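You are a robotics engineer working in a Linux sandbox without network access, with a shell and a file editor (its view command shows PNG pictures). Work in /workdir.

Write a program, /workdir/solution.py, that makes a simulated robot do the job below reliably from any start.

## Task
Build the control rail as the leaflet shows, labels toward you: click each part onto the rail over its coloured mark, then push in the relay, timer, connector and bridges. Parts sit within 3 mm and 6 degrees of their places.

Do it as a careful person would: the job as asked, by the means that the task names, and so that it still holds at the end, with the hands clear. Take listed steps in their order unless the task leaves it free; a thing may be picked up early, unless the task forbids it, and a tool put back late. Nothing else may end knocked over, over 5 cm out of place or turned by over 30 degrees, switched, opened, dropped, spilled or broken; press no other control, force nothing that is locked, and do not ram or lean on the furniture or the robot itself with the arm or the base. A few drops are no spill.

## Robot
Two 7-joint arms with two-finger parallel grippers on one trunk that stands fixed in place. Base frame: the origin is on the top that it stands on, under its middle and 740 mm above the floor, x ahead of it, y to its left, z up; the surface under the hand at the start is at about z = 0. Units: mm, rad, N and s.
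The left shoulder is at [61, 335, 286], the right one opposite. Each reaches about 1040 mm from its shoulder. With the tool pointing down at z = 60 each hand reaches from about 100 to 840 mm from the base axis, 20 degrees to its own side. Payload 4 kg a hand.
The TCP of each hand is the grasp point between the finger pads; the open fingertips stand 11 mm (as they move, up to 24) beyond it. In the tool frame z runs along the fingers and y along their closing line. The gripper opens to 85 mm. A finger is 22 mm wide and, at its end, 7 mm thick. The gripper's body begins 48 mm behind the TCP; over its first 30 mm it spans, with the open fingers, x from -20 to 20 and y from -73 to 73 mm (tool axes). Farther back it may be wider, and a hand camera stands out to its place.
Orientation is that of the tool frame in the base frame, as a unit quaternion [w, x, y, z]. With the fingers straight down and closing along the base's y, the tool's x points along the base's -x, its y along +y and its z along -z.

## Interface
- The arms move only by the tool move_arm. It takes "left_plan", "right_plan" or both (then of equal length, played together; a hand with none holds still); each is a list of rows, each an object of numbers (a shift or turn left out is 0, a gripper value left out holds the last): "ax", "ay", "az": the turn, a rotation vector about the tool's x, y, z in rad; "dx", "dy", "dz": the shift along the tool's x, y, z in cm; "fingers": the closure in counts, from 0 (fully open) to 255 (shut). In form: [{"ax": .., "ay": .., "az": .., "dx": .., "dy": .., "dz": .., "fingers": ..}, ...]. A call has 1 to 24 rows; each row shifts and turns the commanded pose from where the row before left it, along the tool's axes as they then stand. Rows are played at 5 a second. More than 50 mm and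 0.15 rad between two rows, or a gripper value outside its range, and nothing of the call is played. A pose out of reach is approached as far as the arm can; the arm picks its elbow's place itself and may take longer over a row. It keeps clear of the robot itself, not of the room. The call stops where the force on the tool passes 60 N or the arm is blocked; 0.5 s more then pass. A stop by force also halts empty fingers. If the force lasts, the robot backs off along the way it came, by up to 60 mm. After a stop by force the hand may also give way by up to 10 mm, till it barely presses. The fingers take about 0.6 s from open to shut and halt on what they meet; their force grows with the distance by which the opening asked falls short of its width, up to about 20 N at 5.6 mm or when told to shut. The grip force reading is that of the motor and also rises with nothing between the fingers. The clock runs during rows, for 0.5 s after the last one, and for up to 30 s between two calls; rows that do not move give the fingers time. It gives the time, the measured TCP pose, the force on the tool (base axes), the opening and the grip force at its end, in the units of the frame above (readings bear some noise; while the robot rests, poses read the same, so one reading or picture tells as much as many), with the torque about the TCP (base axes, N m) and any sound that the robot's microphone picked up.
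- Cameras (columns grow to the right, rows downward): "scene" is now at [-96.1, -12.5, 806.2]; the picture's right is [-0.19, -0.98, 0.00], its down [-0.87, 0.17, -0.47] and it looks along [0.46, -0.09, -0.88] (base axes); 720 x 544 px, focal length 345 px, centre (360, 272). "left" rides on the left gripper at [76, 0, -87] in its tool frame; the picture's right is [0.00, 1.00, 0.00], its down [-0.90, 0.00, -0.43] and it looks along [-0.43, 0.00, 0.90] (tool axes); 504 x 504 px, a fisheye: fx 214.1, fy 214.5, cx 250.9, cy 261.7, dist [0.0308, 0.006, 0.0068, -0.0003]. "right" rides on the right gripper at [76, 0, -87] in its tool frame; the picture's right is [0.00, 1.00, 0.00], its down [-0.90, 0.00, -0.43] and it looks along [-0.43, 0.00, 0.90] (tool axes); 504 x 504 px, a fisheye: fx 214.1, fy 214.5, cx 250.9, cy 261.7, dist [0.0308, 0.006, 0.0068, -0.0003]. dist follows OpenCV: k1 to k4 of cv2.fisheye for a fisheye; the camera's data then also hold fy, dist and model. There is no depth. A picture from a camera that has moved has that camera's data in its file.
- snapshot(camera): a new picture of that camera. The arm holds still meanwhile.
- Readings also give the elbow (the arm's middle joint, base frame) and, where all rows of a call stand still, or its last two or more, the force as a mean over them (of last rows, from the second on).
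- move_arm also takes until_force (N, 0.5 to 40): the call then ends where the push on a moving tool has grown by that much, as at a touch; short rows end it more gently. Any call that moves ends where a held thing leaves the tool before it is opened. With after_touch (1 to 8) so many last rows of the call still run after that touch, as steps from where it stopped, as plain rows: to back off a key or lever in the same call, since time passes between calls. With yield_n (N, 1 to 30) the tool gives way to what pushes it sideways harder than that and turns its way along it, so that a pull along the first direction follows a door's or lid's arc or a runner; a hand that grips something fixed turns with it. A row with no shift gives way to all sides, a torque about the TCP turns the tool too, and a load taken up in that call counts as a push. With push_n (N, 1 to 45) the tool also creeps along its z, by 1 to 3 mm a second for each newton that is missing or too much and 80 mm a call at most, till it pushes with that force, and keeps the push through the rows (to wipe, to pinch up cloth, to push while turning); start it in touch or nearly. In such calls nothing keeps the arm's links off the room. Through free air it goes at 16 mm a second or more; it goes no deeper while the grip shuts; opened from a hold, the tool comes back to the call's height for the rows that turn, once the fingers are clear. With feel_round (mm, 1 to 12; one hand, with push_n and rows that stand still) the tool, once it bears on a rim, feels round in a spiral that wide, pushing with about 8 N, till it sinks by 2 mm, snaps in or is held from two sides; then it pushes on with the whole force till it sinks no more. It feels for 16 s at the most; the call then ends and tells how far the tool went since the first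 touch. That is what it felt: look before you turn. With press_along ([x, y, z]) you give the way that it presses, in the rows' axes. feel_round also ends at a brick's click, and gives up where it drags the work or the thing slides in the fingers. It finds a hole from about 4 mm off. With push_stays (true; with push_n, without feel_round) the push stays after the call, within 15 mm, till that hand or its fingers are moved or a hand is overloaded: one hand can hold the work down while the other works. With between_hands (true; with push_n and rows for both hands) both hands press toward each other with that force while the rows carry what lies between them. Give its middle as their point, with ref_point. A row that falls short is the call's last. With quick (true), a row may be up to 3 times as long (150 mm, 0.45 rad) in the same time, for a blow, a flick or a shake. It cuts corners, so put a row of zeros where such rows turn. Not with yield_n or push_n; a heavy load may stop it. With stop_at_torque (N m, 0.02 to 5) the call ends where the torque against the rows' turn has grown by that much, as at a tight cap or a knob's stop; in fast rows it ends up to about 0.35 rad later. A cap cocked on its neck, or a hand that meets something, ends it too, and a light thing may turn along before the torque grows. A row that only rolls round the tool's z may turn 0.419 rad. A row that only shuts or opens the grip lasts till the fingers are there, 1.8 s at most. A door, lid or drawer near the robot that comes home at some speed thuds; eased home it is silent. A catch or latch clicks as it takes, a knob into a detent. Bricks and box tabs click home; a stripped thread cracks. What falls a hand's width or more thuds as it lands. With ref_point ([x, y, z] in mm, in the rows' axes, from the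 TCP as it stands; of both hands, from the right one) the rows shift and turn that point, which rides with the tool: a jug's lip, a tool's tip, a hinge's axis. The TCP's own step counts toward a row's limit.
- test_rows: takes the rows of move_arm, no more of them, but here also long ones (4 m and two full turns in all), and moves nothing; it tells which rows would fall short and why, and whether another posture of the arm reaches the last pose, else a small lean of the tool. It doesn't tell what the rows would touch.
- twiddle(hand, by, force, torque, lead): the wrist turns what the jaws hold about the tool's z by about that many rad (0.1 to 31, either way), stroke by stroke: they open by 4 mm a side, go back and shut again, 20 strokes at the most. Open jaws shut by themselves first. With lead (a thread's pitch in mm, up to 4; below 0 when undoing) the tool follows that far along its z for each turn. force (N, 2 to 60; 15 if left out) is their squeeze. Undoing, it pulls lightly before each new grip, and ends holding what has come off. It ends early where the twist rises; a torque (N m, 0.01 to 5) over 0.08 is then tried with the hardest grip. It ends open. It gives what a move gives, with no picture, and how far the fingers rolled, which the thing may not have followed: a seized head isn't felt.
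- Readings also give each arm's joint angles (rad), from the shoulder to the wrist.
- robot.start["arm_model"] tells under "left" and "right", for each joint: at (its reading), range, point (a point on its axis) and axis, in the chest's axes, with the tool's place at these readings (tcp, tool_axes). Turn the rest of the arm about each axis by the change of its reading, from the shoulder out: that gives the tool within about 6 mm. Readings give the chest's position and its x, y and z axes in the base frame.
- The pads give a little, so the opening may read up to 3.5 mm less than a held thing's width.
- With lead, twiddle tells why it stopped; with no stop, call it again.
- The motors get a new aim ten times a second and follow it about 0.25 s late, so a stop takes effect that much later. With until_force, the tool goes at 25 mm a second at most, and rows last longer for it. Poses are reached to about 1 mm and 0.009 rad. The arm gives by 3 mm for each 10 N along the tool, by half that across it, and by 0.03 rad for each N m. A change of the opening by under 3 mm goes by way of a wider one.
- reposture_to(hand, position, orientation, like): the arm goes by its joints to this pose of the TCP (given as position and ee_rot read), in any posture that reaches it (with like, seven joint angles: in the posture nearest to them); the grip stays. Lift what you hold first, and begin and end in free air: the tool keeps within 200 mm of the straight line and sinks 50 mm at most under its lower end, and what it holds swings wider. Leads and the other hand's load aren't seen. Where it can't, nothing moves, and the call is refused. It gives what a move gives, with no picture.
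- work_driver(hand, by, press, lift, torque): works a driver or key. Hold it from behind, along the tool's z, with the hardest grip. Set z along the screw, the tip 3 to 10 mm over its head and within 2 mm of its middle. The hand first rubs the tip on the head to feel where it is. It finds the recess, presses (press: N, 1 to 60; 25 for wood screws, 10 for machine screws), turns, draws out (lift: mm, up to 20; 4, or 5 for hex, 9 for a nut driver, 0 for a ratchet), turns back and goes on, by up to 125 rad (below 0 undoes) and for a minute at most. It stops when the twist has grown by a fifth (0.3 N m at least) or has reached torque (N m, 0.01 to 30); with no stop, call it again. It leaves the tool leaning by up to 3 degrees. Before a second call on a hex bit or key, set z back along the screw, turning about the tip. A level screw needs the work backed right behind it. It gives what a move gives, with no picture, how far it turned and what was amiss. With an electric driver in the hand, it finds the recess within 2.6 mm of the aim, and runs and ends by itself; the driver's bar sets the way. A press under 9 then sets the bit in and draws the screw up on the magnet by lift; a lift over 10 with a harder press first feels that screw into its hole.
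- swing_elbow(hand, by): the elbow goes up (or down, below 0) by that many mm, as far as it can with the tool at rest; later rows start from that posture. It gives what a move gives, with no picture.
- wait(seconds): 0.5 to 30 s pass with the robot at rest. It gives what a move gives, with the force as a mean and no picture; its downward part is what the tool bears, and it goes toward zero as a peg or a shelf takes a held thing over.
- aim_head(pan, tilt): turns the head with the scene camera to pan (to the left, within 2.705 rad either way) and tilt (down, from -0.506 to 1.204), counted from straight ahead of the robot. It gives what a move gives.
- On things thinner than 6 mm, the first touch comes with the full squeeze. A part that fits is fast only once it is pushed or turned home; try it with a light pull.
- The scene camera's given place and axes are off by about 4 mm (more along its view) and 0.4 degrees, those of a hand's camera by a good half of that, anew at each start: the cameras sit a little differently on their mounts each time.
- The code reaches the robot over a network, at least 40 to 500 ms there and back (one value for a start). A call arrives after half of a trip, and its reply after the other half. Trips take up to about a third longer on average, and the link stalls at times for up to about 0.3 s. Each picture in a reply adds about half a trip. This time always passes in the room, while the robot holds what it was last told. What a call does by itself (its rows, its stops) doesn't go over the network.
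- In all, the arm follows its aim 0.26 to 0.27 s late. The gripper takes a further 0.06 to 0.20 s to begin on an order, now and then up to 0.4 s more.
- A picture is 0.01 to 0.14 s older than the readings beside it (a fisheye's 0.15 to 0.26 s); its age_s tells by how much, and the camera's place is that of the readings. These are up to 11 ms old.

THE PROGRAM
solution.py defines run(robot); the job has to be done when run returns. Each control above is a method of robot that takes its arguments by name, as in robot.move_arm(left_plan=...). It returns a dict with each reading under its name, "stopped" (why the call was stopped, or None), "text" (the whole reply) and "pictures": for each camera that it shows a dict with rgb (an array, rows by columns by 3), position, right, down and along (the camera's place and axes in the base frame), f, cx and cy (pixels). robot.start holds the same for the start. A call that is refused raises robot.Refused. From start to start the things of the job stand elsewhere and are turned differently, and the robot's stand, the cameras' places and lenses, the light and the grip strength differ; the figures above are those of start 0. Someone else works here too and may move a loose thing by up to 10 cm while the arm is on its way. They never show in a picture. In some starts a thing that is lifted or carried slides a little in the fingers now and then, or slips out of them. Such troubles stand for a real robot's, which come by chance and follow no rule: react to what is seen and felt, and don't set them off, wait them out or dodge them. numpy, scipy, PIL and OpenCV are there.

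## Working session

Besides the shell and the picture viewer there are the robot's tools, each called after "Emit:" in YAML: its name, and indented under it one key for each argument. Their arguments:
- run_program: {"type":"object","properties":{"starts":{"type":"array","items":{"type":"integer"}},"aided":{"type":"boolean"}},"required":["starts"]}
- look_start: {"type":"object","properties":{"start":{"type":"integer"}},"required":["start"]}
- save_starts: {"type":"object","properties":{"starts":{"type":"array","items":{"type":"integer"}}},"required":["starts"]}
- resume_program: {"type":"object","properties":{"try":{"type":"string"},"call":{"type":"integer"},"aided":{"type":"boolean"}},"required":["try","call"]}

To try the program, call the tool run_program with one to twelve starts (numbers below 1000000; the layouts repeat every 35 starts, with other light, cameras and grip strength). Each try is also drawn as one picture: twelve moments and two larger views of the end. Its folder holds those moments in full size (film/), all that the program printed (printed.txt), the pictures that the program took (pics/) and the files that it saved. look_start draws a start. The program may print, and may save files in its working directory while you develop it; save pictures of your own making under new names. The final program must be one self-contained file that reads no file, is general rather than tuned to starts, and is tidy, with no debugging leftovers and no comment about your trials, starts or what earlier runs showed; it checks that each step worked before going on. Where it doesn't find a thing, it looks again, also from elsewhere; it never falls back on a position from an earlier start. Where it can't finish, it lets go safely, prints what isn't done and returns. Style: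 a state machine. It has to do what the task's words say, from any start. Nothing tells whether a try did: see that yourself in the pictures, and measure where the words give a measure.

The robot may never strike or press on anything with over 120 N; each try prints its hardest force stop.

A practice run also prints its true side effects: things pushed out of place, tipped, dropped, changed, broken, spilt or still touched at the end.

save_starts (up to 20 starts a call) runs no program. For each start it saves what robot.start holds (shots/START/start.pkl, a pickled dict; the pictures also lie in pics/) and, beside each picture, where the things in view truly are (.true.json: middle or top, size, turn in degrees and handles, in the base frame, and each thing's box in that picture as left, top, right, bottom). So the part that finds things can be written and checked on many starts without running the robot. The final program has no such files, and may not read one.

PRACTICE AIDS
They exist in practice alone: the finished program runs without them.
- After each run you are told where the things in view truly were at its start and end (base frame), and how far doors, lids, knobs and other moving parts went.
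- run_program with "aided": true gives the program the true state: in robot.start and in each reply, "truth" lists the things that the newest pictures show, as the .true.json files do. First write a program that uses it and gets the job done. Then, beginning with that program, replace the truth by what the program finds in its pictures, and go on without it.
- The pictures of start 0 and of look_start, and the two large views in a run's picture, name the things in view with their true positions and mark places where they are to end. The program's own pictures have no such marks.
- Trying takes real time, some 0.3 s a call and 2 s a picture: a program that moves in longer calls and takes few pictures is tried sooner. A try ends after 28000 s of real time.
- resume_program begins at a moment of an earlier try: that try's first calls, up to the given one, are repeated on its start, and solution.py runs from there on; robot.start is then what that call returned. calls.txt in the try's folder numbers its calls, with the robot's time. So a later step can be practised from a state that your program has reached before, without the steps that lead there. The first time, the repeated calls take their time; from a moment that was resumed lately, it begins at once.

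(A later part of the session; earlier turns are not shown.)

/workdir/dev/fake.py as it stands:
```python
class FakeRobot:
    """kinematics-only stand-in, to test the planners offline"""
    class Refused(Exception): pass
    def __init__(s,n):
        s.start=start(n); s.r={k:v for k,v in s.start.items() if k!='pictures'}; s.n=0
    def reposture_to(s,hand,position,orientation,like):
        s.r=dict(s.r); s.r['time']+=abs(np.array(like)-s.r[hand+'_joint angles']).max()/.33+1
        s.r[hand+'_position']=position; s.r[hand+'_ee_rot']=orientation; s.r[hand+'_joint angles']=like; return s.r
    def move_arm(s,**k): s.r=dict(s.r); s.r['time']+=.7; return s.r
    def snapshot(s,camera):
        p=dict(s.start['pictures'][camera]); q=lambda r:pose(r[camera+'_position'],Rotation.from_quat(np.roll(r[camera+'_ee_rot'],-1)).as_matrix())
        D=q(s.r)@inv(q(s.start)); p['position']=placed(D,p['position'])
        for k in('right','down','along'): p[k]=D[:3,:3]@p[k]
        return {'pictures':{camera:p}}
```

```bash
cd /workdir; cat src/b_parts.py src/c_gripper.py; cat dev/shim.py dev/exp_bridge.py
```

```text
# ------------------------------------------------------------------------------- the kit's parts

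BOARD_TOP, RAIL_TOP, FOOT = 11.7, 19.4, 5.7
SEAT = RAIL_TOP - FOOT
TRAY_TOP, TRAY_FLOOR = 16., 4.
COLOURS = ['plain', 'dark', 'red', 'orange', 'yellow', 'green', 'teal', 'blue']


def footed(width, span, top):
    """A body on the two feet that reach round the rail."""
    return [box(width, span, FOOT, top), box(width, (18.6, span / 2), 0, FOOT), box(width, (-span / 2, -18.6), 0, FOOT)]


def pocketed(width, span, floor, top, x, y):
    """A footed body with a pocket, x wide, between the limits y."""
    return footed(width, span, floor) + [
        box(width, (-span / 2, y[0]), floor, top), box(width, (y[1], span / 2), floor, top),
        box((-width / 2, -x / 2), y, floor, top), box((x / 2, width / 2), y, floor, top)]


def circles(xs, ys, z, radius=3.2):
    """The borders of screw heads or other round marks."""
    ring = [(radius * math.cos(a), radius * math.sin(a)) for a in np.arange(7) * np.pi / 3]
    return [((x + a[0], y + a[1], z), (x + b[0], y + b[1], z)) for x in xs for y in ys for a, b in zip(ring, ring[1:])]


class Kind:
    """A kind of part. holds are the boxes that may be gripped; to fit it, the first one is gripped along y.

    paint lists boxes within which it has another colour; lines are the borders of its prints."""

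    def __init__(self, name, colour, boxes, holds, paint=(), lines=(), step=3., two_way=True):
        self.name, self.colour, self.two_way = name, colour, two_way
        self.shape = Shape(boxes, lines, step)
        self.holds = [np.array(h, float) for h in holds]
        self.paint = np.full(len(self.shape.skin), COLOURS.index(colour))
        for other, region in paint:
            self.paint[Shape([region], step=0).distance(self.shape.skin) < 0] = COLOURS.index(other)
        self.twins = [np.eye(4), pose(R=rot('z', 180))][:1 + two_way]


def socket(name, colour):
    return Kind(name, colour, pocketed(21.8, 55.8, 20, 27.8, 16.8, (-14.9, 14.9)), [box(22, 56, 2, 28)],
                [('plain', box(16, y, 27, 29)) for y in ((-25, -19), (19, 25))], circles((-5, 5), (-22, 22), 27.8))


def terminal(name, colour, paint=(), lines=outline(4.6, 4.6, 45.8)):
    labels = [('plain', box(10, y, 30, 32)) for y in ((-25, -18.5), (18.5, 25))]
    return Kind(name, colour, footed(11.9, 51.8, 31) + [box(11.9, 36, 31, 45.8)],
                [box(12, 36, 31, 46), box(12, 52, 2, 31)], labels + list(paint), lines + circles([0], (-11.5, 11.5), 45.8))


def plug(name, colour, x, y, z, marks, lines):
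    return Kind(name, colour, [box(x - .7, y - .7, .1, z - .4)], [box(x, y, 0, z)],
                [('dark', box(mx, my, z - 1, z)) for mx, my in marks], lines, step=2.)


def bridge(name, colour):
    pins = [box((x - 1.7, x + 1.7), 2.4, 1.5, 11.3) for x in (-6.2, 6.2)]
    return Kind(name, colour, [box(22.3, 8.4, 11.3, 26.7)] + pins, [box(23, 9, 11, 27), box(17, 7, 0, 27)],
                [('plain', box(30, 30, 0, 11.2))], step=2.)


SUPPLY = Kind('power supply', 'plain', pocketed(39.6, 55.9, 47, 55.9, 24.8, (-21.5, -10.6)), [box(40, 56, 6, 56)],
              [('blue', box(34, (-4, 24), 55, 57))], outline(34, (-4, 24), 55.9), step=4., two_way=False)
TOGGLE = box(13.4, (-13.9, -7.5), 55.8, 62.3)
BREAKER = Kind('breaker', 'plain', footed(17.8, 55.9, 39.6) + [box(17.8, 35.8, 39.6, 55.8), TOGGLE],
               [box(18, 36, 40, 56), box(18, 56, 2, 40)], [('dark', box(14, (-14, -7), 56, 63))],
               circles([0], (-23, 23), 39.6), two_way=False)
BLACK_SOCKET, TEAL_SOCKET = socket('black socket', 'dark'), socket('teal socket', 'teal')
GREY, BLUE = terminal('grey terminal', 'plain'), terminal('blue terminal', 'blue')
GREEN = terminal('green terminal', 'green', [('yellow', box(13, 13, 15, 47))], outline(11.9, 13, 45.8)[::2])
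END_STOP = Kind('end stop', 'dark', footed(9.7, 45.8, 21.2) + [box(9.7, 29.6, 21.2, 37.5)],
                [box(10, 30, 21, 38), box(10, 46, 2, 21)], lines=circles([0], [0], 37.5))
RELAY = plug('relay', 'orange', 16, 29, 36, [(7, 12)], outline(7, 12, 35.6))
TIMER = plug('timer', 'yellow', 16, 29, 36, [(6, 9)], circles([0], [0], 36.2, 5))
CONNECTOR = plug('connector', 'green', 24, 10, 26, [], circles((-7.5, 0, 7.5), [0], 25.6, 1.8))
RED_BRIDGE, BLUE_BRIDGE = bridge('red bridge', 'red'), bridge('blue bridge', 'blue')
BLOCKS, BRIDGES = (RELAY, TIMER, CONNECTOR), (RED_BRIDGE, BLUE_BRIDGE)

# The leaflet's steps: the rail's parts from the left, then each plug with its hosts and its seat in them.
ON_RAIL = [SUPPLY, BREAKER, BLACK_SOCKET, TEAL_SOCKET] + 4 * [GREY] + 2 * [BLUE] + 2 * [GREEN] + [END_STOP]
PLUGS = [(RELAY, (2,), (0, 0, 20)), (TIMER, (3,), (0, 0, 20)), (CONNECTOR, (0,), (0, -16.05, 47)),
         (RED_BRIDGE, (4, 5), (0, 0, 35)), (RED_BRIDGE, (6, 7), (0, 0, 35)), (BLUE_BRIDGE, (8, 9), (0, 0, 35))]
KIT = ON_RAIL + [kind for kind, _, _ in PLUGS]
KINDS = list(dict.fromkeys(KIT))
VIVID = [kind for kind in KINDS if kind.paint.max() > 1]
WIDTHS = np.array([np.ptp(kind.holds[0][:, 0]) for kind in ON_RAIL])
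MARKS = np.cumsum(WIDTHS + .4) - (WIDTHS + .4) / 2 - (WIDTHS + .4).sum() / 2


def board_shape():
    """The board with its rail, its own end stop and its marks, about the middle of the marks."""
    lines = []
    borders = [-106.1, 106.1] + [MARKS[i] - WIDTHS[i] / 2 - .2 for i in (2, 3, 4, 8, 10, 12)]
    for s in (-1, 1):
        lines += [((u - w / 2 + 2, s * 39.45, BOARD_TOP), (u + w / 2 - 2, s * 39.45, BOARD_TOP))
                  for u, w in zip(MARKS, WIDTHS)]
        lines += [((u, s * y, BOARD_TOP), (u, s * (y + 4), BOARD_TOP)) for u in borders for y in (22, 26, 30, 34)]
    rail = [box((-131.9, 126.9), y, RAIL_TOP - 1, RAIL_TOP) for y in ((12.5, 17.55), (-17.55, -12.5))]
    stop = [box((-116.8, -107.1), 45.6, RAIL_TOP, 34.8), box((-116.8, -107.1), 29.6, 34.8, 51)]
    return Shape([box((-152.4, 146.7), 119.55, 0, BOARD_TOP)] + rail + stop, lines, 6.)


def tray_shape(pockets):
    """A tray with pockets, each given by its middle and its size."""
    holes = sorted((x - w / 2, x + w / 2, y - d / 2, y + d / 2) for x, y, w, d in pockets)
    levels = sorted({-105, 105} | {y for hole in holes for y in hole[2:]})
    boxes = [box(200, 210, 0, TRAY_FLOOR)]
    for band in zip(levels, levels[1:]):
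        walls = [-100] + [x for hole in holes if hole[2] < np.mean(band) < hole[3] for x in hole[:2]] + [100]
        boxes += [box(span, band, TRAY_FLOOR, TRAY_TOP) for span in zip(walls[::2], walls[1::2])]
    return Shape(boxes, step=6.)


BOARD = board_shape()
POCKETS = [[(x, y, 13, 53) for x in (-72, -36, 0, 36) for y in (67.3, -18.5)] + [(72, 67.3, 11, 47)]
           + [(x, -85.5, 17, 5) for x in (-60, 0, 60)],
           [(x, 44.5, w, 57) for x, w in ((-70, 41), (-12, 23), (30, 23), (69.5, 19))]
           + [(-60, -50, 17, 30), (0, -50, 17, 30), (60, -50, 25, 11)]]
TRAYS = [tray_shape(pockets) for pockets in POCKETS]


class Part(Thing):
    """A part of the kit. score is the evidence for it in the pictures, support the share of its edges that was seen."""

    def __init__(self, kind, T):
        super().__init__(kind.shape, T)
        self.kind, self.score, self.support = kind, 0., 0.
        self.step = None    # the leaflet's step in which it was fitted


# ------------------------------------------------------------------------------------- gripper

PAD_WIDTH = 22.
CAMERA = np.array([76., 0., -87.])


def tip_reach(gap):
    """How far the fingertips stand beyond the TCP at an opening."""
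    return math.sqrt(57.3 ** 2 - (gap / 2 - 5.3) ** 2) - 32.7


def closure(gap):
    return int(np.clip((85.2 - gap) / .334, 0, 255))


def finger_links(gap):
    """One finger's links as (spheres' centres, radius), in the tool frame."""
    y, tip = gap / 2, tip_reach(gap)
    knuckle, root = np.array([y + 7.5, tip - 44.5]), np.array([13.2, -77.5])
    elbow = np.array([y + 25.5, tip - 51])
    swing = math.atan2(*(knuckle - root)[::-1]) - .87
    crank = np.array([30.6, -83.5]) + 31.7 * np.array([math.cos(swing - .12), math.sin(swing - .12)])

    def link(a, b, xs, n):
        return np.array([(x, *p) for x in xs for p in np.linspace(a, b, n)])

    pad = [(x, y + dy, tip - dz) for dy in (0, 7.5) for dz in (0, 4, 9, 15, 22, 30, 38)
           for x in np.linspace(-11, 11, 7 if dz == 0 else 3)]
    return [(np.array(pad), 0.), (link((y + 9.5, tip - 10), (y + 9.5, tip - 28), (-3.5, 3.5), 4), 4.),
            (link((y + 10, tip - 32), elbow, (-6.5, 6.5), 4), 7.), (link(knuckle, root, (-12, 0, 12), 7), 7.5),
            (link(elbow, crank, (-7, 7), 5), 8.)]


PALM = [(np.array([(x, y, -86.) for x in (-18, 18) for y in (-24, 0, 24)]), 20.),
        (np.array([(x, y, -68.) for x in (-31, 31) for y in (-17, 0, 17)]), 7.), (np.array([(0, 0, -118.)]), 42.)]
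BEHIND_LENS = [(np.array([(78, 0, -103.), (56, 0, -122.)]), 24.), (np.array([(58, y, -158.) for y in (-26, 0, 26)]), 23.),
               (np.array([(0, 0, -160.), (0, 0, -200.)]), 46.)]


def hand_pieces(gap):
    links = finger_links(gap)
    return links + [(p * (1, -1, 1), r) for p, r in links] + PALM


def hand_balls(gap, load=None):
    """The gripper with its camera and with the part that it holds, in the tool frame."""
    pieces = hand_pieces(gap) + BEHIND_LENS + ([(load.corners, 0.)] if load else [])
    return Balls(np.concatenate([p for p, _ in pieces]), np.concatenate([[r] * len(p) for p, r in pieces]))


# ---- dev shim
import pickle, os, time, traceback
np.set_printoptions(precision=2,suppress=True,linewidth=200)
LOG=open('log.txt','w',buffering=1); ST=dict(n=0,v=0,state='',job=None,truth=None)
def note(r):
    return ' | '.join(l for l in r['text'].split('\n') if not l.startswith(('time','left_','right_','chest','head','left joints','right joints')))
def log(*a): print(*a,file=LOG)
class Rb:
    def __init__(s,r): s.r=r; s.start=r.start; s.Refused=r.Refused
    def __getattr__(s,k):
        def f(**kw):
            try: r=getattr(s.r,k)(**kw)
            except s.Refused as e: log('   REFUSED',k,kw.get('hand'),np.round(kw.get('position',0)),e,np.array(kw.get('like',0)),'from',ST['job'].rig.reading.get(kw.get('hand','left')+'_joint angles')); raise
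            ST['n']+=1
            if r.get('truth'): ST['truth']=r['truth']
            if k!='snapshot':
                h=kw.get('hand') or ('left' if 'left_plan' in kw else 'right'); rows=kw.get(h+'_plan')
                d='' if not rows else '%dx[%s]'%(len(rows),' '.join('%.1f'%(10*sum(x.get(c,0) for x in rows)) for c in('dx','dy','dz')))+(' f%d'%rows[0]['fingers'] if 'fingers' in rows[0] else '')
                log('   %d %.0fs'%(ST['n'],r['time']),k[:4],h[0],d,{a:b for a,b in kw.items() if a not in('hand','position','like','orientation',h+'_plan')} or '',np.array(r[h+'_position']),'F',np.array(r[h+'_force']),'g',r[h+'_finger_gap'],r[h+'_grip_force'],note(r)[:160])
            return r
        return f
def dump(t): return dict(kind=t.kind.name,pose=t.pose,score=t.score,support=t.support,step=t.step)
def state_of(j):
    b=j.bench
    return dict(table=b.table,leaflet=b.leaflet,board=b.board.pose,trays=[(TRAYS.index(t.shape),t.pose) for t in b.trays],loose=[dump(p) for p in b.loose],fitted=[dump(p) for p in b.fitted],leads=[dump(p) for p in b.leads],
        arms={a.name:dict(mount=a.mount,load=a.load and dump(a.load),seen=a.seen and dump(a.seen),width=a.width,tool=a.tool,joints=a.joints,gap=a.gap) for a in j.rig.arms},arm=j.arm and j.arm.name,lost_at=j.lost_at)
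_look=Rig.look
def look(s,arm):
    v=_look(s,arm); j=ST['job']; ST['v']+=1
    log('   view',ST['v'],arm.name)
    pickle.dump(dict(jpg=cv2.imencode('.png',v.rgb)[1],given=v.given,pose=v.pose,focal=v.focal,centre=v.centre,lens=v.lens,tool=v.tool,gap=v.gap,arm=arm.name,other=v.bodies[-1].centres,other_r=v.bodies[-1].radii,truth=ST['truth'],state=ST['state'],job=state_of(j),call=ST['n']),open('v%03d.pkl'%ST['v'],'wb'))
    return v
Rig.look=look
def load_state(j,d):
    K={k.name:k for k in KINDS}
    def mk(x):
        p=Part(K[x['kind']],x['pose']); p.score,p.support,p.step=x['score'],x['support'],x['step']; return p
    b=j.bench=Bench(d['table'],Thing(BOARD,d['board']),[Thing(TRAYS[k],T) for k,T in d['trays']],d['leaflet'])
    b.loose,b.fitted,b.leads=[[mk(x) for x in d[k]] for k in('loose','fitted','leads')]
    j.rig.room=b.tall; j.lookout,j.planner=Lookout(j.rig,b),Planner(j.rig,b); j.lost_at=d['lost_at']
    for a in j.rig.arms:
        x=d['arms'][a.name]; a.mount=x['mount']; a.load=x['load'] and mk(x['load']); a.width=x['width']; a.seen=x['seen'] and mk(x['seen'])
        if d['arm']==a.name: j.arm=a
def true_near(kind,P):
    c=[t for t in ST['truth'] or [] if t['name'].split()[-1]==kind.name.split()[-1] and 'centre' in t]
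    return min(c,key=lambda t:length(np.array(t['centre'])-P),default=None)
_fl=Lookout.find_load
def fl(s,arm,view):
    r=_fl(s,arm,view); ac=unit(np.cross((0,1,0),arm.load.middle-CAMERA)); t=true_near(r.kind,arm.held.middle)
    log('   HELD',r.kind.name,ST['state'],'v',ST['v'],'across %.1f rot %.1f slip %.1f/%.1f sup %.2f'%((r.middle-arm.load.middle)@ac,np.degrees(offset(arm.load.pose,r.pose)[1][1]),slip(r,arm.load),slip(r,arm.seen) if arm.seen else -1,r.support),
        t and 'true %s tilt %s'%((local(arm.tool,t['centre'])-arm.load.middle).round(1),t.get('tilt')))
    return r
Lookout.find_load=fl
_press=Job.press
def press(s,T):
    n=s.rig.snaps; r=_press(s,T); log('   PRESS',s.arm.load.kind.name,s.arm.name,r,'snap',s.rig.snaps-n,(s.bench.board.pose[:3,:3].T@(s.arm.tool-T)[:3,3]).round(1)); return r
Job.press=press
_verify=Job.verify
def verify(s):
    p=s.bench.fitted[-1]; a=local(s.bench.board.pose,p.pose[:3,3]); r=_verify(s); b=local(s.bench.board.pose,p.pose[:3,3]); m=MARKS[p.step] if p.step<13 else a[0]; t=true_near(p.kind,p.middle)
    log('   FIT',p.kind.name,'tool %.1f seen %.1f'%(a[0]-m,b[0]-m),t and 'true %s'%(local(p.pose,t['centre'])-p.shape.middle).round(1)); return r
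verify.__name__='verify'; Job.verify=verify
RESUME=None
def run(robot):
    t0=time.process_time(); rb=Rb(robot)
    if RESUME:
        d=pickle.load(open(RESUME,'rb')); rb.start=dict(robot.start); rb.start.setdefault('arm_model',d['arm_model'])
    j=ST['job']=Job(rb); state=j.find_room
    if RESUME:
        load_state(j,d); j.lookout.field=d['field']; state=getattr(j,d['next']); ST['n']=d['call']
    while state:
        ST['state']=state.__name__
        log(state.__name__, KIT[j.step].name if j.bench and j.step<19 else '','cpu %.0f'%(time.process_time()-t0))
        if state.__name__=='grasp':
            p=j.pick; log('   PICK',p.part.middle.round(),'up %.0f'%lean_of(p.part.pose[:3,2]),p.arm.name,p.purpose,'tip',placed(p.grip.tool,(0,0,tip_reach(p.grip.width))).round(1),'w',p.grip.width,p.grip.opening,'lean %.0f'%lean_of(-p.reach.tool[:3,2]),'cost %.1f'%p.cost,'seen %.2f %.0f'%(p.part.support,p.part.score))
        if state.__name__ in('plan','carry','hand_over','set_down','search'):
            import copy; f=copy.copy(j.lookout.field); f.arm=None; f.bodies=[]; f.__class__=View
            try: pickle.dump(dict(state_of(j),next=state.__name__,call=ST['n'],arm_model=rb.start['arm_model'],field=None),open('s%04d.pkl'%ST['n'],'wb'))
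            except Exception as e: log('nosave',e)
        try: state=state()
        except Setback as e: print('Setback (%s, call %d, view %d): %s'%(ST['state'],ST['n'],ST['v'],e)); log('SETBACK',e); state=j.recover
        except Exception:
            tb=traceback.format_exc(); print('BUG',ST['n'],tb[-600:]); log('BUG',tb); state=j.recover; ST['bugs']=ST.get('bugs',0)+1
            if ST['bugs']>4: break
        if RESUME and j.lookout.field is None and not any(a.load for a in j.rig.arms) and j.rig.arms[0].gap>80: j.lookout.field=_look(j.rig,j.rig.arms[0])
    print('sim %.0f s, cpu %.0f s, calls %d, views %d'%(j.rig.reading['time'],time.process_time()-t0,ST['n'],ST['v']))

_release=Job.release
def release(s):
    rig,arm=s.rig,s.arm
    if arm.load.kind not in BRIDGES: return _release(s)
    log('   EXP pull'); rig.shift(arm,np.zeros(3),rest=3); rig.shift(arm,2*UP,rest=3); rig.shift(arm,2*UP,rest=3); rig.shift(arm,-7*UP,step=2,rest=3); rig.shift(arm,3*UP)
    top=arm.held.corners[:,2].max(); r=_release(s)
    if s.bench.fitted[-1].step==17:
        log('   EXP push'); back=arm.tool; rig.grip(arm,0); p=s.bench.fitted[-1]
        T=pose((*p.middle[:2],top+tip_reach(0)+4),arm.tool[:3,:3]); rig.glide(arm,T,until_force=5); rig.settle(arm,T,.8)
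        for i in range(12):
            rig.shift(arm,-2.5*UP,rest=2)
            if arm.read('force')[2]>36: break
        rig.shift(arm,25*UP,step=8); rig.glide(arm,back); rig.grip(arm,85)
    return r
release.__name__='release'; Job.release=release
```

```bash
cd /workdir; cat src/g_bench.py src/e_search.py
```

```text
# ------------------------------------------------------------------- what is where on the table

SURE = .42    # the support from which a find counts


def rests(kind, usual):
    """The turns in which a kind lies on a level floor: the usual ones, or the rare ones."""
    faces = [np.eye(3), rot('x', 180), rot('y', 90), rot('x', 90), rot('y', -90), rot('x', -90)]
    for i, R in enumerate(faces[:4] if kind.two_way else faces):
        flat = abs(R[2]) @ kind.shape.size < kind.shape.size.min() + 1
        if usual == (flat or i == 0 and kind not in BRIDGES):
            yaws = np.arange(0, 180 if kind.two_way and i < 2 else 360, 6 if kind.shape.radius > 28 else 10)
            yield rot('z', yaws) @ R, abs(R[2]) @ kind.shape.size / 2


def leanings(kind):
    """Turns in coarse steps all round."""
    tilts = [rot('y', a) @ rot('z', b) for a in (35, 65, 115, 145) for b in range(0, 180 if kind.two_way else 360, 45)]
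    return np.concatenate([rot('z', np.arange(0, 360, 18)) @ R for R in tilts])


def best_views(views, place, blockers=(), count=3):
    """The views that show a place best, from different sides."""
    probes = place + np.array([(0, 0, 5), (16, 16, 5), (-16, 16, 5), (16, -16, 5), (-16, -16, 5)])
    ranks = {}
    for view in views:
        rank = length(view.eye - place) + length((view.eye - place)[:2])
        hidden = (~view.shows(probes, blockers)).sum() if rank < 850 else 5
        if hidden < 3:
            ranks[view] = rank + 120 * hidden
    chosen = []
    for view in sorted(ranks, key=ranks.get):
        if all(length(view.eye - other.eye) > 25 for other in chosen):
            chosen.append(view)
    return chosen[:count]


def climb(kind, T, patches, level):
    """Tilts and shifts a part for as long as the evidence for it grows."""
    turns = Rotation.from_rotvec(np.radians(list(itertools.product((-1, 0, 1), repeat=3))))
    best = -1e9
    for size, step in ((16, 2.5), (7, 1.3)):
        tilts = Rotation.from_rotvec(size * turns.as_rotvec()).as_matrix()
        for _ in range(4):
            (better, evidence), = sweep_shape(kind.shape, kind.paint, tilts @ T[:3, :3], placed(T, kind.shape.middle),
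                                              lattice(2 * step, step, 2 * step), patches, level)
            if evidence <= best:
                break
            T, best = better, evidence
    return T


def right_way_up(kind, T, views):
    """The pose of a block that stands on one of its ends, going by the marks on its top where near views show them."""
    over = pose(kind.shape.middle, rot('x', 180)) @ pose(-kind.shape.middle)
    upright = T if T[2, 2] > 0 else T @ over
    x, y, z = kind.shape.size
    face = placed(upright, grid(spaced(2.5 - x / 2, x / 2 - 2.5, 1), spaced(2.5 - y / 2, y / 2 - 2.5, 1), z))
    mottles = []
    for view in views:
        sight = view.eye - face.mean((0, 1))
        if length(sight) ** 3 < 290 ** 2 * sight[2] and view.shows(face.reshape(-1, 3)).all():
            colours = sample(view.rgb, view.project(face)).astype(float)
            detail = colours - cv2.GaussianBlur(colours, (0, 0), 3, borderType=cv2.BORDER_REFLECT)
            mottles.append(length(detail.std((0, 1))) / length(colours.mean((0, 1))))
    return T if not mottles else upright if max(mottles) > .04 else upright @ over


class Bench:
    """The table with the board, the trays, the leaflet and the parts."""

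    def __init__(self, table, board, trays, leaflet):
        self.table, self.board, self.trays, self.leaflet = table, board, trays, leaflet
        self.tall = room_bodies(table, leaflet)
        self.loose, self.fitted, self.leads = [], [], []
        (x0, x1), (y0, y1) = table
        self.cells = grid(np.arange(x0 + 15, x1 - 15, 5.), np.arange(y0 + 15, y1 - 15, 5.), 15.)

    @property
    def fixed(self):
        return [self.board] + self.trays + self.fitted

    def balance(self, view):
        """Tells a view the bare table's colour in it."""
        points = self.cells[::4, ::4].reshape(-1, 3) * (1, 1, 0)
        points = points[np.argsort(length(points - view.eye))[:900]]
        for body in [self.board, self.tall[1]] + self.trays:
            points = points[body.shape.hull.distance(local(body.pose, points)) > 12]
        points = points[view.shows(points, self.tall[1:])][:400]
        if len(points) > 15:
            view.white = np.log(np.median(sample(view.rgb, view.project(points)), 0) + 6.)
        return view

    def spots(self, views, least=.11):
        """Places with edges or colours that no known thing accounts for, the clearest first."""
        cells = self.cells.reshape(-1, 3)
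        total, weight = np.zeros(len(cells)), np.full(len(cells), .15)
        for view in views:
            if view.cells is None:
                near = np.flatnonzero(length(cells - view.eye) < min(480, 2 * view.eye[2]))
                view.cells = near[view.shows(cells[near], self.tall[1:])]
                strength, direction = ridges(view.rgb)
                strength = np.maximum(strength - .3, 0)
                maps = np.dstack([strength, strength * np.cos(2 * direction), strength * np.sin(2 * direction),
                                  np.isin(colour_names(view.rgb, view.white), range(2, DIM))]) * view.free[..., None]
                view.signs = sample(cv2.GaussianBlur(maps, (0, 0), 2), view.project(cells[view.cells]))
            signs = np.zeros((len(cells), 4), np.float32)
            signs[view.cells] = view.signs
            for thing in self.fixed + self.loose:
                covered = Thing(thing.shape.hull, thing.pose).hides(view.eye, cells[view.cells], 4)
                signs[view.cells[covered], :3 if thing in self.trays else 4] = 0
            signs = cv2.GaussianBlur(signs.reshape(len(self.cells), -1, 4), (0, 0), 2.2).reshape(-1, 4)[view.cells]
            corners = np.maximum(signs[:, 0] - length(signs[:, 1:3]), 0)
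            share = np.minimum(330 / length(cells[view.cells] - view.eye), 1.2) ** 4
            total[view.cells] += share * np.sqrt(corners + .15 * signs[:, 3] ** 2)
            weight[view.cells] += share
        level = cv2.GaussianBlur((total / weight).reshape(self.cells.shape[:2]), (0, 0), 1.8).ravel()
        known = set(self.loose)
        while level.max() > least:
            place = cells[level.argmax()]
            yield place
            level[length(cells - place) < 27] = 0
            for part in set(self.loose) - known:
                near = np.flatnonzero(level > least)
                level[near[part.distance(cells[near]) < 28]] = 0
            known = set(self.loose)

    def floors(self, place, span):
        """The heights on which a part near a place may stand, each with the height that hides it."""
        found, bare = [], True
        for thing in [self.board] + self.trays:
            outside = (abs(local(thing.pose, place) - thing.shape.middle) - thing.shape.size / 2)[:2].max()
            bare &= outside > -span
            if outside < 0:
                found += [(BOARD_TOP, 0), (RAIL_TOP, 0)] if thing is self.board else [(TRAY_FLOOR, TRAY_TOP), (TRAY_TOP, 0)]
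        return [(0., 0.)] * bool(bare) + found

    def appraise(self, kind, T, views, patches, level, freedom, others):
        """Fits a part to the views; gives it with the evidence for it, or None if it cannot be so."""
        T, support = fit(kind.shape, T, views, others, freedom, (4, 2.5))
        if kind in BLOCKS and abs(T[2, 2]) > .9:
            T = right_way_up(kind, T, views)
        part = Part(kind, T)
        skin = placed(T, kind.shape.skin)
        room = gap_to(skin, np.zeros(len(skin)), self.fixed + MAST + self.tall, skin[:, 2].min())
        colour = colour_match(kind, T, views, others)
        if not -3 < room < 3 or support < .3 or colour < (-.2 if kind.colour in ('plain', 'dark') else .25):
            return None
        (_, part.score), = sweep_shape(kind.shape, kind.paint, T[None, :3, :3], part.middle, lattice(1, 1), patches, level)
        part.support = support
        part.score *= (.5 + support) * (1 if freedom is ON_PLANE else .9)
        return part

    def identify(self, place, views, kinds, span=None, thorough=False):
        """The part of one of these kinds that the views show best near a place, or None."""
        others = [t for t in self.fixed + self.loose if t.distance(place[None])[0] < 130]
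        patches = [Patch(view, place + UP * 5, 70) for view in views]
        for patch, tray in itertools.product(patches, self.trays):
            if tray.distance(place[None])[0] < 50:
                patch.discount(tray)
        inner = [patch.colours[:, patch.size // 3:-patch.size // 3, patch.size // 3:-patch.size // 3] for patch in patches]
        present = np.mean([(maps > 0).sum((1, 2)) for maps in inner], 0) > 25
        guesses = []
        for kind in kinds:
            if present[COLOURS.index('blue' if kind is SUPPLY and not thorough else kind.colour)]:
                shifts = lattice(span or 8 + .55 * kind.shape.radius, 2.3)
                lying = [*rests(kind, True), *(rests(kind, False) if thorough else ())]
                for (floor, level), (turns, height) in itertools.product(self.floors(place, 25), lying):
                    found = sweep_shape(kind.shape, kind.paint, turns, (*place[:2], floor + height), shifts, patches, level, 2)
                    guesses += [(evidence, kind, T, level) for T, evidence in found]
        guesses.sort(key=lambda guess: -guess[0])
        guesses = [guess for guess in guesses if guess[0] > max(10, .5 * guesses[0][0])]
        parts = [self.appraise(kind, T, views, patches, level, ON_PLANE, others) for _, kind, T, level in guesses[:6]]
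        if thorough and guesses:
            _, kind, T, _ = guesses[0]
            middle = placed(T, kind.shape.middle)
            level = max(level for _, level in self.floors(middle, 0))
            starts = sweep_shape(kind.shape, kind.paint, leanings(kind), middle, lattice(8, 2.6, 8), patches, level, 5)
            for T in [T for T, _ in starts] + [T for _, other, T, _ in guesses[:3] if other is kind]:
                parts.append(self.appraise(kind, climb(kind, T, patches, level), views, patches, level, ANY_WAY, others))
        return max(filter(None, parts), key=lambda part: part.score, default=None)

    def confirm(self, part, views):
        """Tells whether the views show a loose part about where it was, and corrects its pose."""
        others = [t for t in self.fixed + self.loose if t is not part and t.distance(part.middle[None])[0] < 130]
        patches = [Patch(view, part.middle, 70) for view in views]
        level = max(level for _, level in self.floors(part.middle, 0))
        (near, _), = sweep_shape(part.shape, part.kind.paint, rot('z', np.arange(-12, 13, 4)) @ part.pose[:3, :3], part.middle,
                                 lattice(8, 1.3), patches, level)
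        guesses = [part.pose, near] + [near @ pose(R=rot('z', 180))] * (not part.kind.two_way)
        finds = [self.appraise(part.kind, T, views, patches, level, ON_PLANE, others) for T in guesses]
        best = max(filter(None, finds), key=lambda found: found.score, default=None)
        if best is None or best.support < SURE - .04 or best.score < 20:
            return False
        part.pose, part.score, part.support = best.pose, best.score, best.support
        return True

    def follow_board(self, views, held=()):
        """Tells whether the views show the board, and corrects its pose."""
        reach = (8, 5, 2.5, 2)
        T, support = fit(BOARD, self.board.pose, views, [*self.fitted, *self.loose, *held], reach=reach)
        guesses = [find_board(view) for view in views if support < .5]
        finds = [fit(BOARD, guess, views, held, reach=reach) for guess in guesses if guess is not None]
        T, support = max(finds + [(T, support)], key=lambda found: found[1])
        if support > .45:
            for part in self.fitted:
                part.pose = T @ inv(self.board.pose) @ part.pose
            self.board.pose = T
        return support > .45

    def review(self, views):
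        """Brings what is known up to date with new views, where they show it."""
        seen = best_views(views, self.board.middle, self.tall[1:])
        if seen:
            self.follow_board(seen)
        for tray in self.trays:
            seen = best_views(views, tray.middle, self.tall[1:])
            T, support = fit(tray.shape, tray.pose, seen, self.loose, reach=(8, 5, 2.5))
            if len(seen) > 1 and support < .45:
                T, support = find_tray(tray.shape, tray.pose, seen, 110, 30)
            tray.pose = T if support > .45 else tray.pose
        for part in self.loose + self.leads:
            seen = best_views(views, part.middle, self.tall[1:])
            if len(seen) > 1 and (part in self.leads or not self.confirm(part, seen)):
                (self.leads if part in self.leads else self.loose).remove(part)

    def missing(self):
        """The kinds of the kit's parts that are not accounted for."""
        return list(Counter(KIT) - Counter(part.kind for part in self.loose + self.fitted))

    def faint_spots(self, views):
        return self.spots(views, .06)

    def pockets(self, _):
        return [placed(tray.pose, (x, y, 15)) for tray in self.trays for x, y, _, _ in POCKETS[TRAYS.index(tray.shape)]]

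    def tops(self, _):
        return [p for thing in [self.board] + self.trays for p in placed(thing.pose, grid(*(
            spaced(a, b, 36) for a, b in thing.shape.bounds.T[:2]), 15).reshape(-1, 3))]

    def find_parts(self, views, rounds):
        """Adds the missing parts that the views show. Each round names places, kinds and thoroughness."""
        for places, kinds, thorough in rounds:
            for place in places(views) if set(kinds) & set(self.missing()) else ():
                wanted = [kind for kind in self.missing() if kind in kinds]
                if not wanted:
                    break
                seen = best_views(views, place, self.tall[1:])
                if seen and all(part.distance(place[None])[0] > 6 for part in self.loose):
                    part = self.identify(place, seen, wanted, thorough=thorough)
                    if part and not thorough and (part.support < .52 or part.kind in BRIDGES and part.middle[2] > 6):
                        part = self.identify(part.middle, best_views(views, part.middle, self.tall[1:]) or seen, wanted,
                                             thorough=part.kind in BRIDGES) or part
                    if part:
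                        self.admit(part)

    def admit(self, part):
        """Takes up a find in place of weaker ones in the same space; a weak one is only a lead."""
        sure = bool(part.support > SURE and part.score > 25)
        skin = placed(part.pose, part.shape.skin)
        rivals = [other for other in self.loose + self.leads
                  if other.distance(skin).min() < -3 or length(other.middle - part.middle) < 8]
        if all((sure, part.score) > (other in self.loose, other.score) for other in rivals):
            self.loose = [other for other in self.loose if other not in rivals] + [part] * sure
            self.leads = [other for other in self.leads if other not in rivals] + [part] * (not sure)


# ------------------------------------------------------------------------- searching in pictures

HUES = np.radians([-5, -47, -84, -140, 177, 125])    # of COLOURS[2:], in the plane of log R/G and log B/G
CHANCE = .3                                          # the support that an edge finds by chance
DIM, UNSEEN = len(COLOURS), len(COLOURS) + 1
AGREEMENT = np.array([    # rows: the expected colour; columns: the seen one, then dim and unseen
    [.05, -.4, -1, -1, -1, -1, -1, -1, 0, 0],
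    [-.6, .7, -1, -1, -1, -1, -1, -1, .1, 0],
    [-.7, -.3, 1, -.6, -1, -1, -1, -1, -.6, 0],
    [-.7, -.3, -.3, 1, -.3, -1, -1, -1, -.6, 0],
    [-.7, -.3, -1, -.3, 1, -.3, -1, -1, -.6, 0],
    [-.7, -.3, -1, -1, -.2, 1, -.5, -1, -.6, 0],
    [-.7, -.3, -1, -1, -1, -.5, 1, -.6, -.6, 0],
    [-.7, -.3, -1, -1, -1, -1, -.6, 1, -.6, 0]], np.float32)


def colour_names(rgb, white):
    """Each pixel's number in COLOURS, or DIM; white is the logarithm of the table's colour."""
    r, g, b = (np.log(rgb[..., k].astype(np.float32) + 6) - float(white[k]) for k in range(3))
    names = np.select([r + g + b < -3, r + g + b < -1.8], [COLOURS.index('dark'), DIM], COLOURS.index('plain'))
    vivid = np.hypot(r - g, b - g) > .2
    names[vivid] = 2 + np.cos(np.arctan2(b - g, r - g)[vivid][:, None] - HUES).argmax(1)
    return names


def ridges(rgb):
    """The strength (0 to 1) of the thin edges in a picture, and the direction of their normals."""
    image = cv2.GaussianBlur(rgb.astype(np.float32), (0, 0), .7)
    gx, gy = cv2.Sobel(image, -1, 1, 0, scale=3 / 16), cv2.Sobel(image, -1, 0, 1, scale=3 / 16)
    xx, xy, yy = (np.einsum('ijk,ijk->ij', a, b) for a, b in ((gx, gx), (gx, gy), (gy, gy)))
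    direction = .5 * np.arctan2(2 * xy, xx - yy)
    slope = np.sqrt(.5 * (xx + yy + np.hypot(2 * xy, xx - yy)))
    rows, columns = np.indices(slope.shape, np.float32)
    c, s = np.cos(direction), np.sin(direction)
    beside = np.maximum(*(cv2.remap(slope, columns + k * c, rows + k * s, cv2.INTER_LINEAR) for k in (-1, 1)))
    strength = np.maximum(slope / (length(image) + 50) - .012, 0) * (slope >= beside)
    return strength / (strength + .035), direction


class Patch:
    """A view's surroundings of a place, at about a pixel a mm, as maps of edges and of colours."""

    def __init__(self, view, centre, radius):
        self.view, self.centre = view, centre
        self.zoom = min(1., length(centre - view.eye) / view.focal[0])
        self.size = int(2.4 * radius * self.zoom * view.focal[0] / length(centre - view.eye)) + 20
        self.corner = (view.project(centre) * self.zoom - self.size / 2).round()
        crop = np.c_[self.zoom * np.eye(2), -self.corner]
        image = view.rgb if self.zoom > .8 else cv2.GaussianBlur(view.rgb, (0, 0), .3 / self.zoom)
        rgb, free = (cv2.warpAffine(a, crop, (self.size, self.size)) for a in (image, view.free))
        strength, direction = ridges(rgb)
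        self.edges = np.zeros((8, self.size, self.size), np.float32)
        for k in range(8):
            own = strength * np.clip(2 * np.cos(2 * direction - k * np.pi / 4) - .85, 0, 1)
            near = cv2.dilate(own, cv2.getStructuringElement(cv2.MORPH_CROSS, (3, 3)))
            self.edges[k] = np.maximum(np.maximum(own, .85 * near), .45 * cv2.dilate(near, np.ones((3, 3)))) - CHANCE
        self.edges *= free
        self.names = np.where(free, colour_names(rgb, view.white), UNSEEN)
        self.colours = AGREEMENT.take(self.names, axis=1)

    def discount(self, tray):
        """Takes away the evidence that an empty tray gives."""
        _, pixels, normals = self.view.edges_of(tray.shape, tray.pose)
        reach = normals[:, ::-1] * (1, -1) * 3.5
        strokes = ((pixels * self.zoom - self.corner)[:, None] + np.stack([-reach, reach], 1)).round().astype(np.int32)
        for k, layer in enumerate(self.edges):
            known = np.zeros(layer.shape, np.uint8)
            cv2.polylines(known, strokes[abs(normals @ (math.cos(k * np.pi / 8), math.sin(k * np.pi / 8))) > .85], False, 1, 2)
            layer[(known > 0) & (layer > 0)] *= .15
        known = np.zeros(self.names.shape, np.uint8)
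        for x, y, w, d in POCKETS[TRAYS.index(tray.shape)]:
            rim = placed(tray.pose, [a for a, _ in outline(w + 2, d + 2, TRAY_TOP)] + np.array((x, y, 0)))
            cv2.fillConvexPoly(known, (self.view.project(rim) * self.zoom - self.corner).round().astype(np.int32), 1)
        self.colours[:2, (known > 0) & np.isin(self.names, (1, DIM))] *= .1

    def _gather(self, maps, layer, places, level, weights, owner, count, moves):
        """For each owner and move, the weighted sum of the maps' values at the moved places."""
        low = places[:, 2] < level - 1
        if low.any():
            maps, layer = np.concatenate([maps, np.maximum(maps - .25, 0)]), layer + len(maps) * low
        border = abs(moves).max()
        pixels = self.view.project(places) * self.zoom - self.corner
        columns, rows = np.clip(pixels.round(), border, self.size - 1 - border).astype(int).T
        starts, offsets = ((layer * self.size + rows) * self.size + columns)[:, None], moves @ (1, self.size)
        ends, weights = np.searchsorted(owner, np.arange(count + 1)), weights.astype(np.float32)
        return np.array([weights[a:b] @ maps.take(starts[a:b] + offsets) for a, b in zip(ends, ends[1:])])

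    def scores(self, shape, paint, poses, shifts, level):
        """The evidence for a shape at each pose, moved by each shift. What lies below level may be hidden."""
        view, R, origins = self.view, poses[:, :3, :3], poses[:, :3, 3]
        moves = ((view.project(self.centre + shifts) - view.project(self.centre)) * self.zoom).round().astype(int)
        eyes = np.einsum('ni,nij->nj', view.eye - origins, R)[:, None]
        stride = 2 if len(poses) > 1 else 1

        def in_sight(points):
            owner, index = np.nonzero(~shape.hides(eyes, points[::stride], -.12))
            return owner, index * stride, np.einsum('nij,nj->ni', R[owner], points[index * stride]) + origins[owner]

        owner, index, places = in_sight(shape.points)
        along = view.project(places + np.einsum('nij,nj->ni', R[owner], shape.tangents[index])) - view.project(places)
        layer = (np.arctan2(along[:, 0], -along[:, 1]) * 8 / np.pi).round().astype(int) % 8
        weights = length(along) * length(places - view.eye) / view.focal[0] * shape.step
        total = self._gather(self.edges, layer, places, level, weights, owner, len(poses), moves)
        if paint is not None:
            owner, index, places = in_sight(shape.skin)
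            facing = np.einsum('ni,ni->n', unit(eyes[owner, 0] - shape.skin[index]), shape.normals[index])
            weights = np.maximum(facing, 0) * shape.step ** 2 * .6
            total += self._gather(self.colours, paint[index], places, level, weights, owner, len(poses), moves)
        return total * stride


def sweep_shape(shape, paint, turns, middles, shifts, patches, level=-9., count=1):
    """The best poses of a shape among all turns about given middles and all shifts, with their evidence."""
    poses = np.tile(np.eye(4), (len(turns), 1, 1))
    poses[:, :3, :3], poses[:, :3, 3] = turns, middles - turns @ shape.middle
    scores = sum(patch.scores(shape, paint, poses, shifts, level) for patch in patches) / len(patches)
    found = []
    for _ in range(count):
        i, j = np.unravel_index(scores.argmax(), scores.shape)
        found.append((pose(shifts[j]) @ poses[i], float(scores[i, j])))
        scores[np.einsum('nij,ij->n', turns, turns[i]) > 2.8] = -1e9
    return found


def lattice(span, step, height=0.):
    """Shifts within a level disc, on as many levels as the height allows."""
    def ticks(limit):
        return step * np.arange(-int(limit / step), int(limit / step) + 1)

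    shifts = np.concatenate([grid(ticks(span), ticks(span), z).reshape(-1, 3) for z in ticks(height)])
    return shifts[length(shifts[:, :2]) <= span + 1]


def colour_match(kind, T, views, blockers=()):
    """How well the pictures' colours agree with a part's, from -1 to 1."""
    shape, total, area = kind.shape, 0., 1e-6
    for view in views:
        eye = local(T, view.eye)
        facing = (unit(eye - shape.skin) * shape.normals).sum(1)
        index = np.flatnonzero((facing > .1) & ~shape.hides(eye, shape.skin, -.12))
        index = index[view.shows(placed(T, shape.skin[index]), blockers)]
        seen = colour_names(sample(view.rgb, view.project(placed(T, shape.skin[index]))), view.white)
        total += facing[index] @ AGREEMENT[kind.paint[index], seen]
        area += facing[index].sum()
    return total / area
```

```bash
cd /workdir; for s in 1 4 7 9 11 15 17; do echo "== $s"; grep -E "PRESS" runs/012_start$s/log.txt | awk '{ $1=""; print }' | grep -vE "True snap 1" | cut -c1-80; grep -E "SETBACK" runs/012_start$s/log.txt | cut -c1-100; done; cat dev/dv.py | head -90
```

```text
== 1
 red bridge right True snap 0 [ 0.2 0.2 -0.2]
 blue bridge right True snap 0 [-0.1 0.2 0.6]
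== 4
 red bridge right True snap 0 [-0.1 -0.2 0.3]
 red bridge right True snap 0 [ 0.3 -0.3 -0.3]
 blue bridge right True snap 0 [-0.5 0.1 -0.6]
SETBACK the right arm finds no way to [ 45. 248. 112.]
SETBACK the right arm finds no way to [183. 259. 110.]
SETBACK the grey terminal is not where it was
== 7
 red bridge right True snap 0 [-0.1 0.2 0.4]
 red bridge left True snap 0 [0.9 0.3 0.7]
 blue bridge left True snap 0 [-0.1 -0.2 -0.5]
SETBACK the grey terminal has slid in the hand
SETBACK the blue terminal has slid in the hand
== 9
 red bridge right True snap 0 [ 0.9 0.1 -1.1]
 blue bridge left True snap 0 [ 0.2 0.6 -1.2]
SETBACK the left arm finds no way to [ 175. -328.  110.]
SETBACK the relay has slid in the hand
SETBACK the relay has slid in the hand
== 11
 red bridge right True snap 0 [ 1.2 -0.1 0.2]
 red bridge right True snap 0 [0.1 0.5 0.5]
 blue bridge left True snap 0 [0.1 0.3 0.3]
== 15
 connector left False snap 0 [-0.6 -0.1 9.8]
 connector left False snap 0 [ 0.4 0. 11.8]
 red bridge left False snap 0 [-0.4 -0.2 10.3]
 red bridge left False snap 0 [ 0.7 -0.1 11.1]
 red bridge left True snap 0 [ 0.6 -0.3 -0.9]
 red bridge left True snap 0 [ 0.4 -0. -0.8]
 blue bridge right True snap 0 [-0.5 -0. 0.7]
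SETBACK the grey terminal has slid in the hand
SETBACK the right arm finds no way to [235. 372. 112.]
== 17
 red bridge right True snap 0 [ 0.3 -0. 1.3]
 red bridge right True snap 0 [0.4 0.2 0.2]
 blue bridge right True snap 0 [-0. 0.3 1.7]
SETBACK the right hand did not get to [160. 280.  29.]: it fell short
import sys,glob,pickle,json,os,time
import numpy as np
np.set_printoptions(precision=2,suppress=True,linewidth=170)
sys.path.insert(0,'/workdir/dev')
import vt
from vt import sheet,gain
for f in sorted(glob.glob('/workdir/src/[a-y]_*.py')): exec(compile(open(f).read(),f,'exec'),globals())
def oldview(p,mount=np.eye(4)):
    c=vt.pk(p if p[0]=='/' else '/workdir/runs/'+p); v=View(c,mount,pose(c['tcp'],c['R']),c['gap']); v.c=c; return v
def crop(v,P,w,n=420,g=1.5):
    k=n/w; o=v.project(np.array(P,float))-w/2; M=np.float32([[k,0,-o[0]*k],[0,k,-o[1]*k]])
    im=cv2.warpAffine(v.rgb,M,(n,n),flags=cv2.INTER_CUBIC); fr=cv2.warpAffine(v.free*255,M,(n,n))>127
    im=(255*np.clip(im/255.*g,0,1)**.8).astype(np.uint8); im[~fr,2]=np.minimum(im[~fr,2].astype(int)+50,255)
    return im,(lambda uv:(uv-o)*k)
def over(v,things,P=None,w=None,n=420,g=1.5,blockers=(),text=None,flip=True):
    if not isinstance(things,list): things=[things]
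    if P is None: P=things[0].middle
    if w is None: w=2.5*things[0].shape.radius*v.focal[0]/length(P-v.eye)
    im,f=crop(v,P,w,n,g)
    for k,t in enumerate(things):
        i,px,nn=v.edges_of(t.shape,t.pose,list(blockers)+[o for o in things if o is not t])
        for p in f(px): cv2.circle(im,tuple(int(x*16) for x in p),14,[(255,0,255),(0,255,255),(0,255,0)][k%3],-1,cv2.LINE_AA,4)
    if flip and v.lens is not None: im=np.ascontiguousarray(im[::-1,::-1])
    if text: cv2.putText(im,text,(3,14),0,.45,(255,255,0),1,cv2.LINE_AA)
    return im
def truths(s):
    T={}
    for c in ['scene','left','right']:
        for t in json.load(open(f'/workdir/shots/{s%35}/pics/000_{c}.true.json'))['things']: T[(t['name'],tuple(t['centre']))]=t
    return list(T.values())
def start(s): return pickle.load(open('/workdir/shots/%d/start.pkl'%s,'rb'))
def mkview(c,mount=None):
    g=c['given']; p=dict(rgb=c['rgb'],position=g[:3,3],right=g[:3,0],down=g[:3,1],along=g[:3,2],f=c['focal'][0],fy=c['focal'][1],cx=c['centre'][0],cy=c['centre'][1],dist=c['lens'],model='fisheye')
    cols=[chain_of_balls((60,y,0),(60,y,285.7),51.,18.) for y in (330,-330)]
    v=View(p,inv(g)@c['pose'] if mount is None else mount,c['tool'],c['gap'],MAST+cols+[Balls(c['other'],c['other_r'])]); v.name=c['arm']; v.truth=c.get('truth'); v.c=c; return v
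def dataset(s):
    d='/workdir/data/%s/'%s; V=[mkview(pickle.load(open(f,'rb'))) for f in sorted(glob.glob(d+'v*.pkl'))]
    room=pickle.load(open(d+'room.pkl','rb')); T={}
    for v in V:
        for t in v.truth or []: T.setdefault((t['name'],tuple(np.round(np.array(t['centre'])/3))),t)
    return V,room,list(T.values())
LAY=sorted(int(x) for x in os.listdir('/workdir/data'))
def rect(v,T,w,h,res,z=0):
    P=placed(T,grid(np.arange(-w/2,w/2,res)+res/2,np.arange(-h/2,h/2,res)+res/2,z)); px=v.project(P).astype(np.float32)
    return np.ascontiguousarray(cv2.remap(v.rgb,px[...,0],px[...,1],cv2.INTER_CUBIC).transpose(1,0,2)[::-1])
def nearest(V,P,n=3):
    P=np.array(P,float); c=[v for v in V if v.shows(P+np.array([[0,0,0],[15,15,0],[-15,15,0],[15,-15,0],[-15,-15,0.]])).all()]
    return sorted(c,key=lambda v:length(v.eye-P)+length((v.eye-P)[:2]))[:n]
NAMES={'power supply':SUPPLY,'circuit breaker':BREAKER,'black relay socket':BLACK_SOCKET,'teal timer socket':TEAL_SOCKET,'grey rail terminal':GREY,'blue rail terminal':BLUE,'green rail terminal':GREEN,'end stop':END_STOP,'orange relay':RELAY,'yellow timer':TIMER,'green connector':CONNECTOR,'red bridge':RED_BRIDGE,'blue bridge':BLUE_BRIDGE}
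def true_part(t):
    k=NAMES.get(t['name'])
    if k is None: return None
    R=rot('z',t['yaw'])
    if t['tilt']>5: R=R@(rot('x',90) if k in BRIDGES else rot('y',90))
    return Part(k,pose(t['centre'],R)@pose((0,0,-t['size'][2]/2)))
def bench_of(s):
    V,room,T=dataset(s)
    if 'trays3' not in room:
        t0=time.time(); tr=fit_trays(room['trays'],V); room['trays3']=[(TRAYS.index(t.shape),t.pose) for t in tr]; pickle.dump(room,open('/workdir/data/%d/room.pkl'%s,'wb'))
        print(s,[(TRAYS.index(t.shape),(t.pose-room['board_right'])[:2,3].round(1),round(heading(t.pose[:3,1]),1)) for t in tr],'%.1f'%(time.time()-t0))
    b=Bench(room['table'],Thing(BOARD,room['board_right']),[Thing(TRAYS[k],t) for k,t in room['trays3']],room['leaflet'])
    for v in V: b.balance(v)
    return b,V,T
def match(p,T):
    c=[(length(np.array(t['centre'])-p.middle),t) for t in T if NAMES.get(t['name']) is p.kind]
    if not c: return 'new'
    d,t=min(c,key=lambda x:x[0]); q=true_part(t)
    a=min(angle_of(inv(q.pose)@p.pose@w) for w in p.kind.twins)
    return 'FALSE' if d>12 else 'ok' if d<2.5 and a<5 else 'off %.1f %.0f'%(d,a)
BY={k.name:k for k in KINDS}
def mkpart(x):
    p=Part(BY[x['kind']],x['pose']); p.score,p.support,p.step=x['score'],x['support'],x.get('step'); return p
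def mkbench(d):
    b=Bench(d['table'],Thing(BOARD,d['board']),[Thing(TRAYS[k],T) for k,T in d['trays']],d['leaflet'])
    b.loose,b.fitted,b.leads=[[mkpart(x) for x in d[k]] for k in('loose','fitted','leads')]; return b
def rdir(r): return r if '/' in str(r) else sorted(glob.glob('/workdir/runs/%s*'%r))[-1]
def rview(r,n):
    c=pickle.load(open(rdir(r)+'/v%03d.pkl'%n,'rb')); c['rgb']=cv2.imdecode(c['jpg'],1); v=mkview(c); v.bench=b=mkbench(c['job']); b.balance(v); v.state=c['state']
    x=c['job']['arms'][c['arm']]['load']; v.load=x and mkpart(x); v.held=x and Part(v.load.kind,v.tool@v.load.pose); return v
def rstate(r,n):
    d=pickle.load(open(rdir(r)+'/s%04d.pkl'%n,'rb')); b=mkbench(d); exec(open('/workdir/dev/fake.py').read(),globals()); rb=FakeRobot(0); rig=Rig(rb); rig.room=b.tall; rig.reading=rb.r
    for a in rig.arms:
        x=d['arms'][a.name]; a.load=x['load'] and mkpart(x['load']); a.width=x['width']; rb.r[a.name+'_joint angles']=x['joints']; rb.r[a.name+'_position']=x['tool'][:3,3]; rb.r[a.name+'_finger_gap']=x['gap']; rb.r[a.name+'_ee_rot']=np.roll(Rotation.from_matrix(x['tool'][:3,:3]).as_quat(),1)
    j=Job(rb); j.rig=rig; j.bench=b; j.planner=Planner(rig,b); j.lookout=Lookout(rig,b); j.arm=[a for a in rig.arms if a.name==d['arm']][0] if d['arm'] else None; return j
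_sheet=sheet
def sheet(ims,cols,path='/workdir/v/a.png'): _sheet(ims,cols,path)
```

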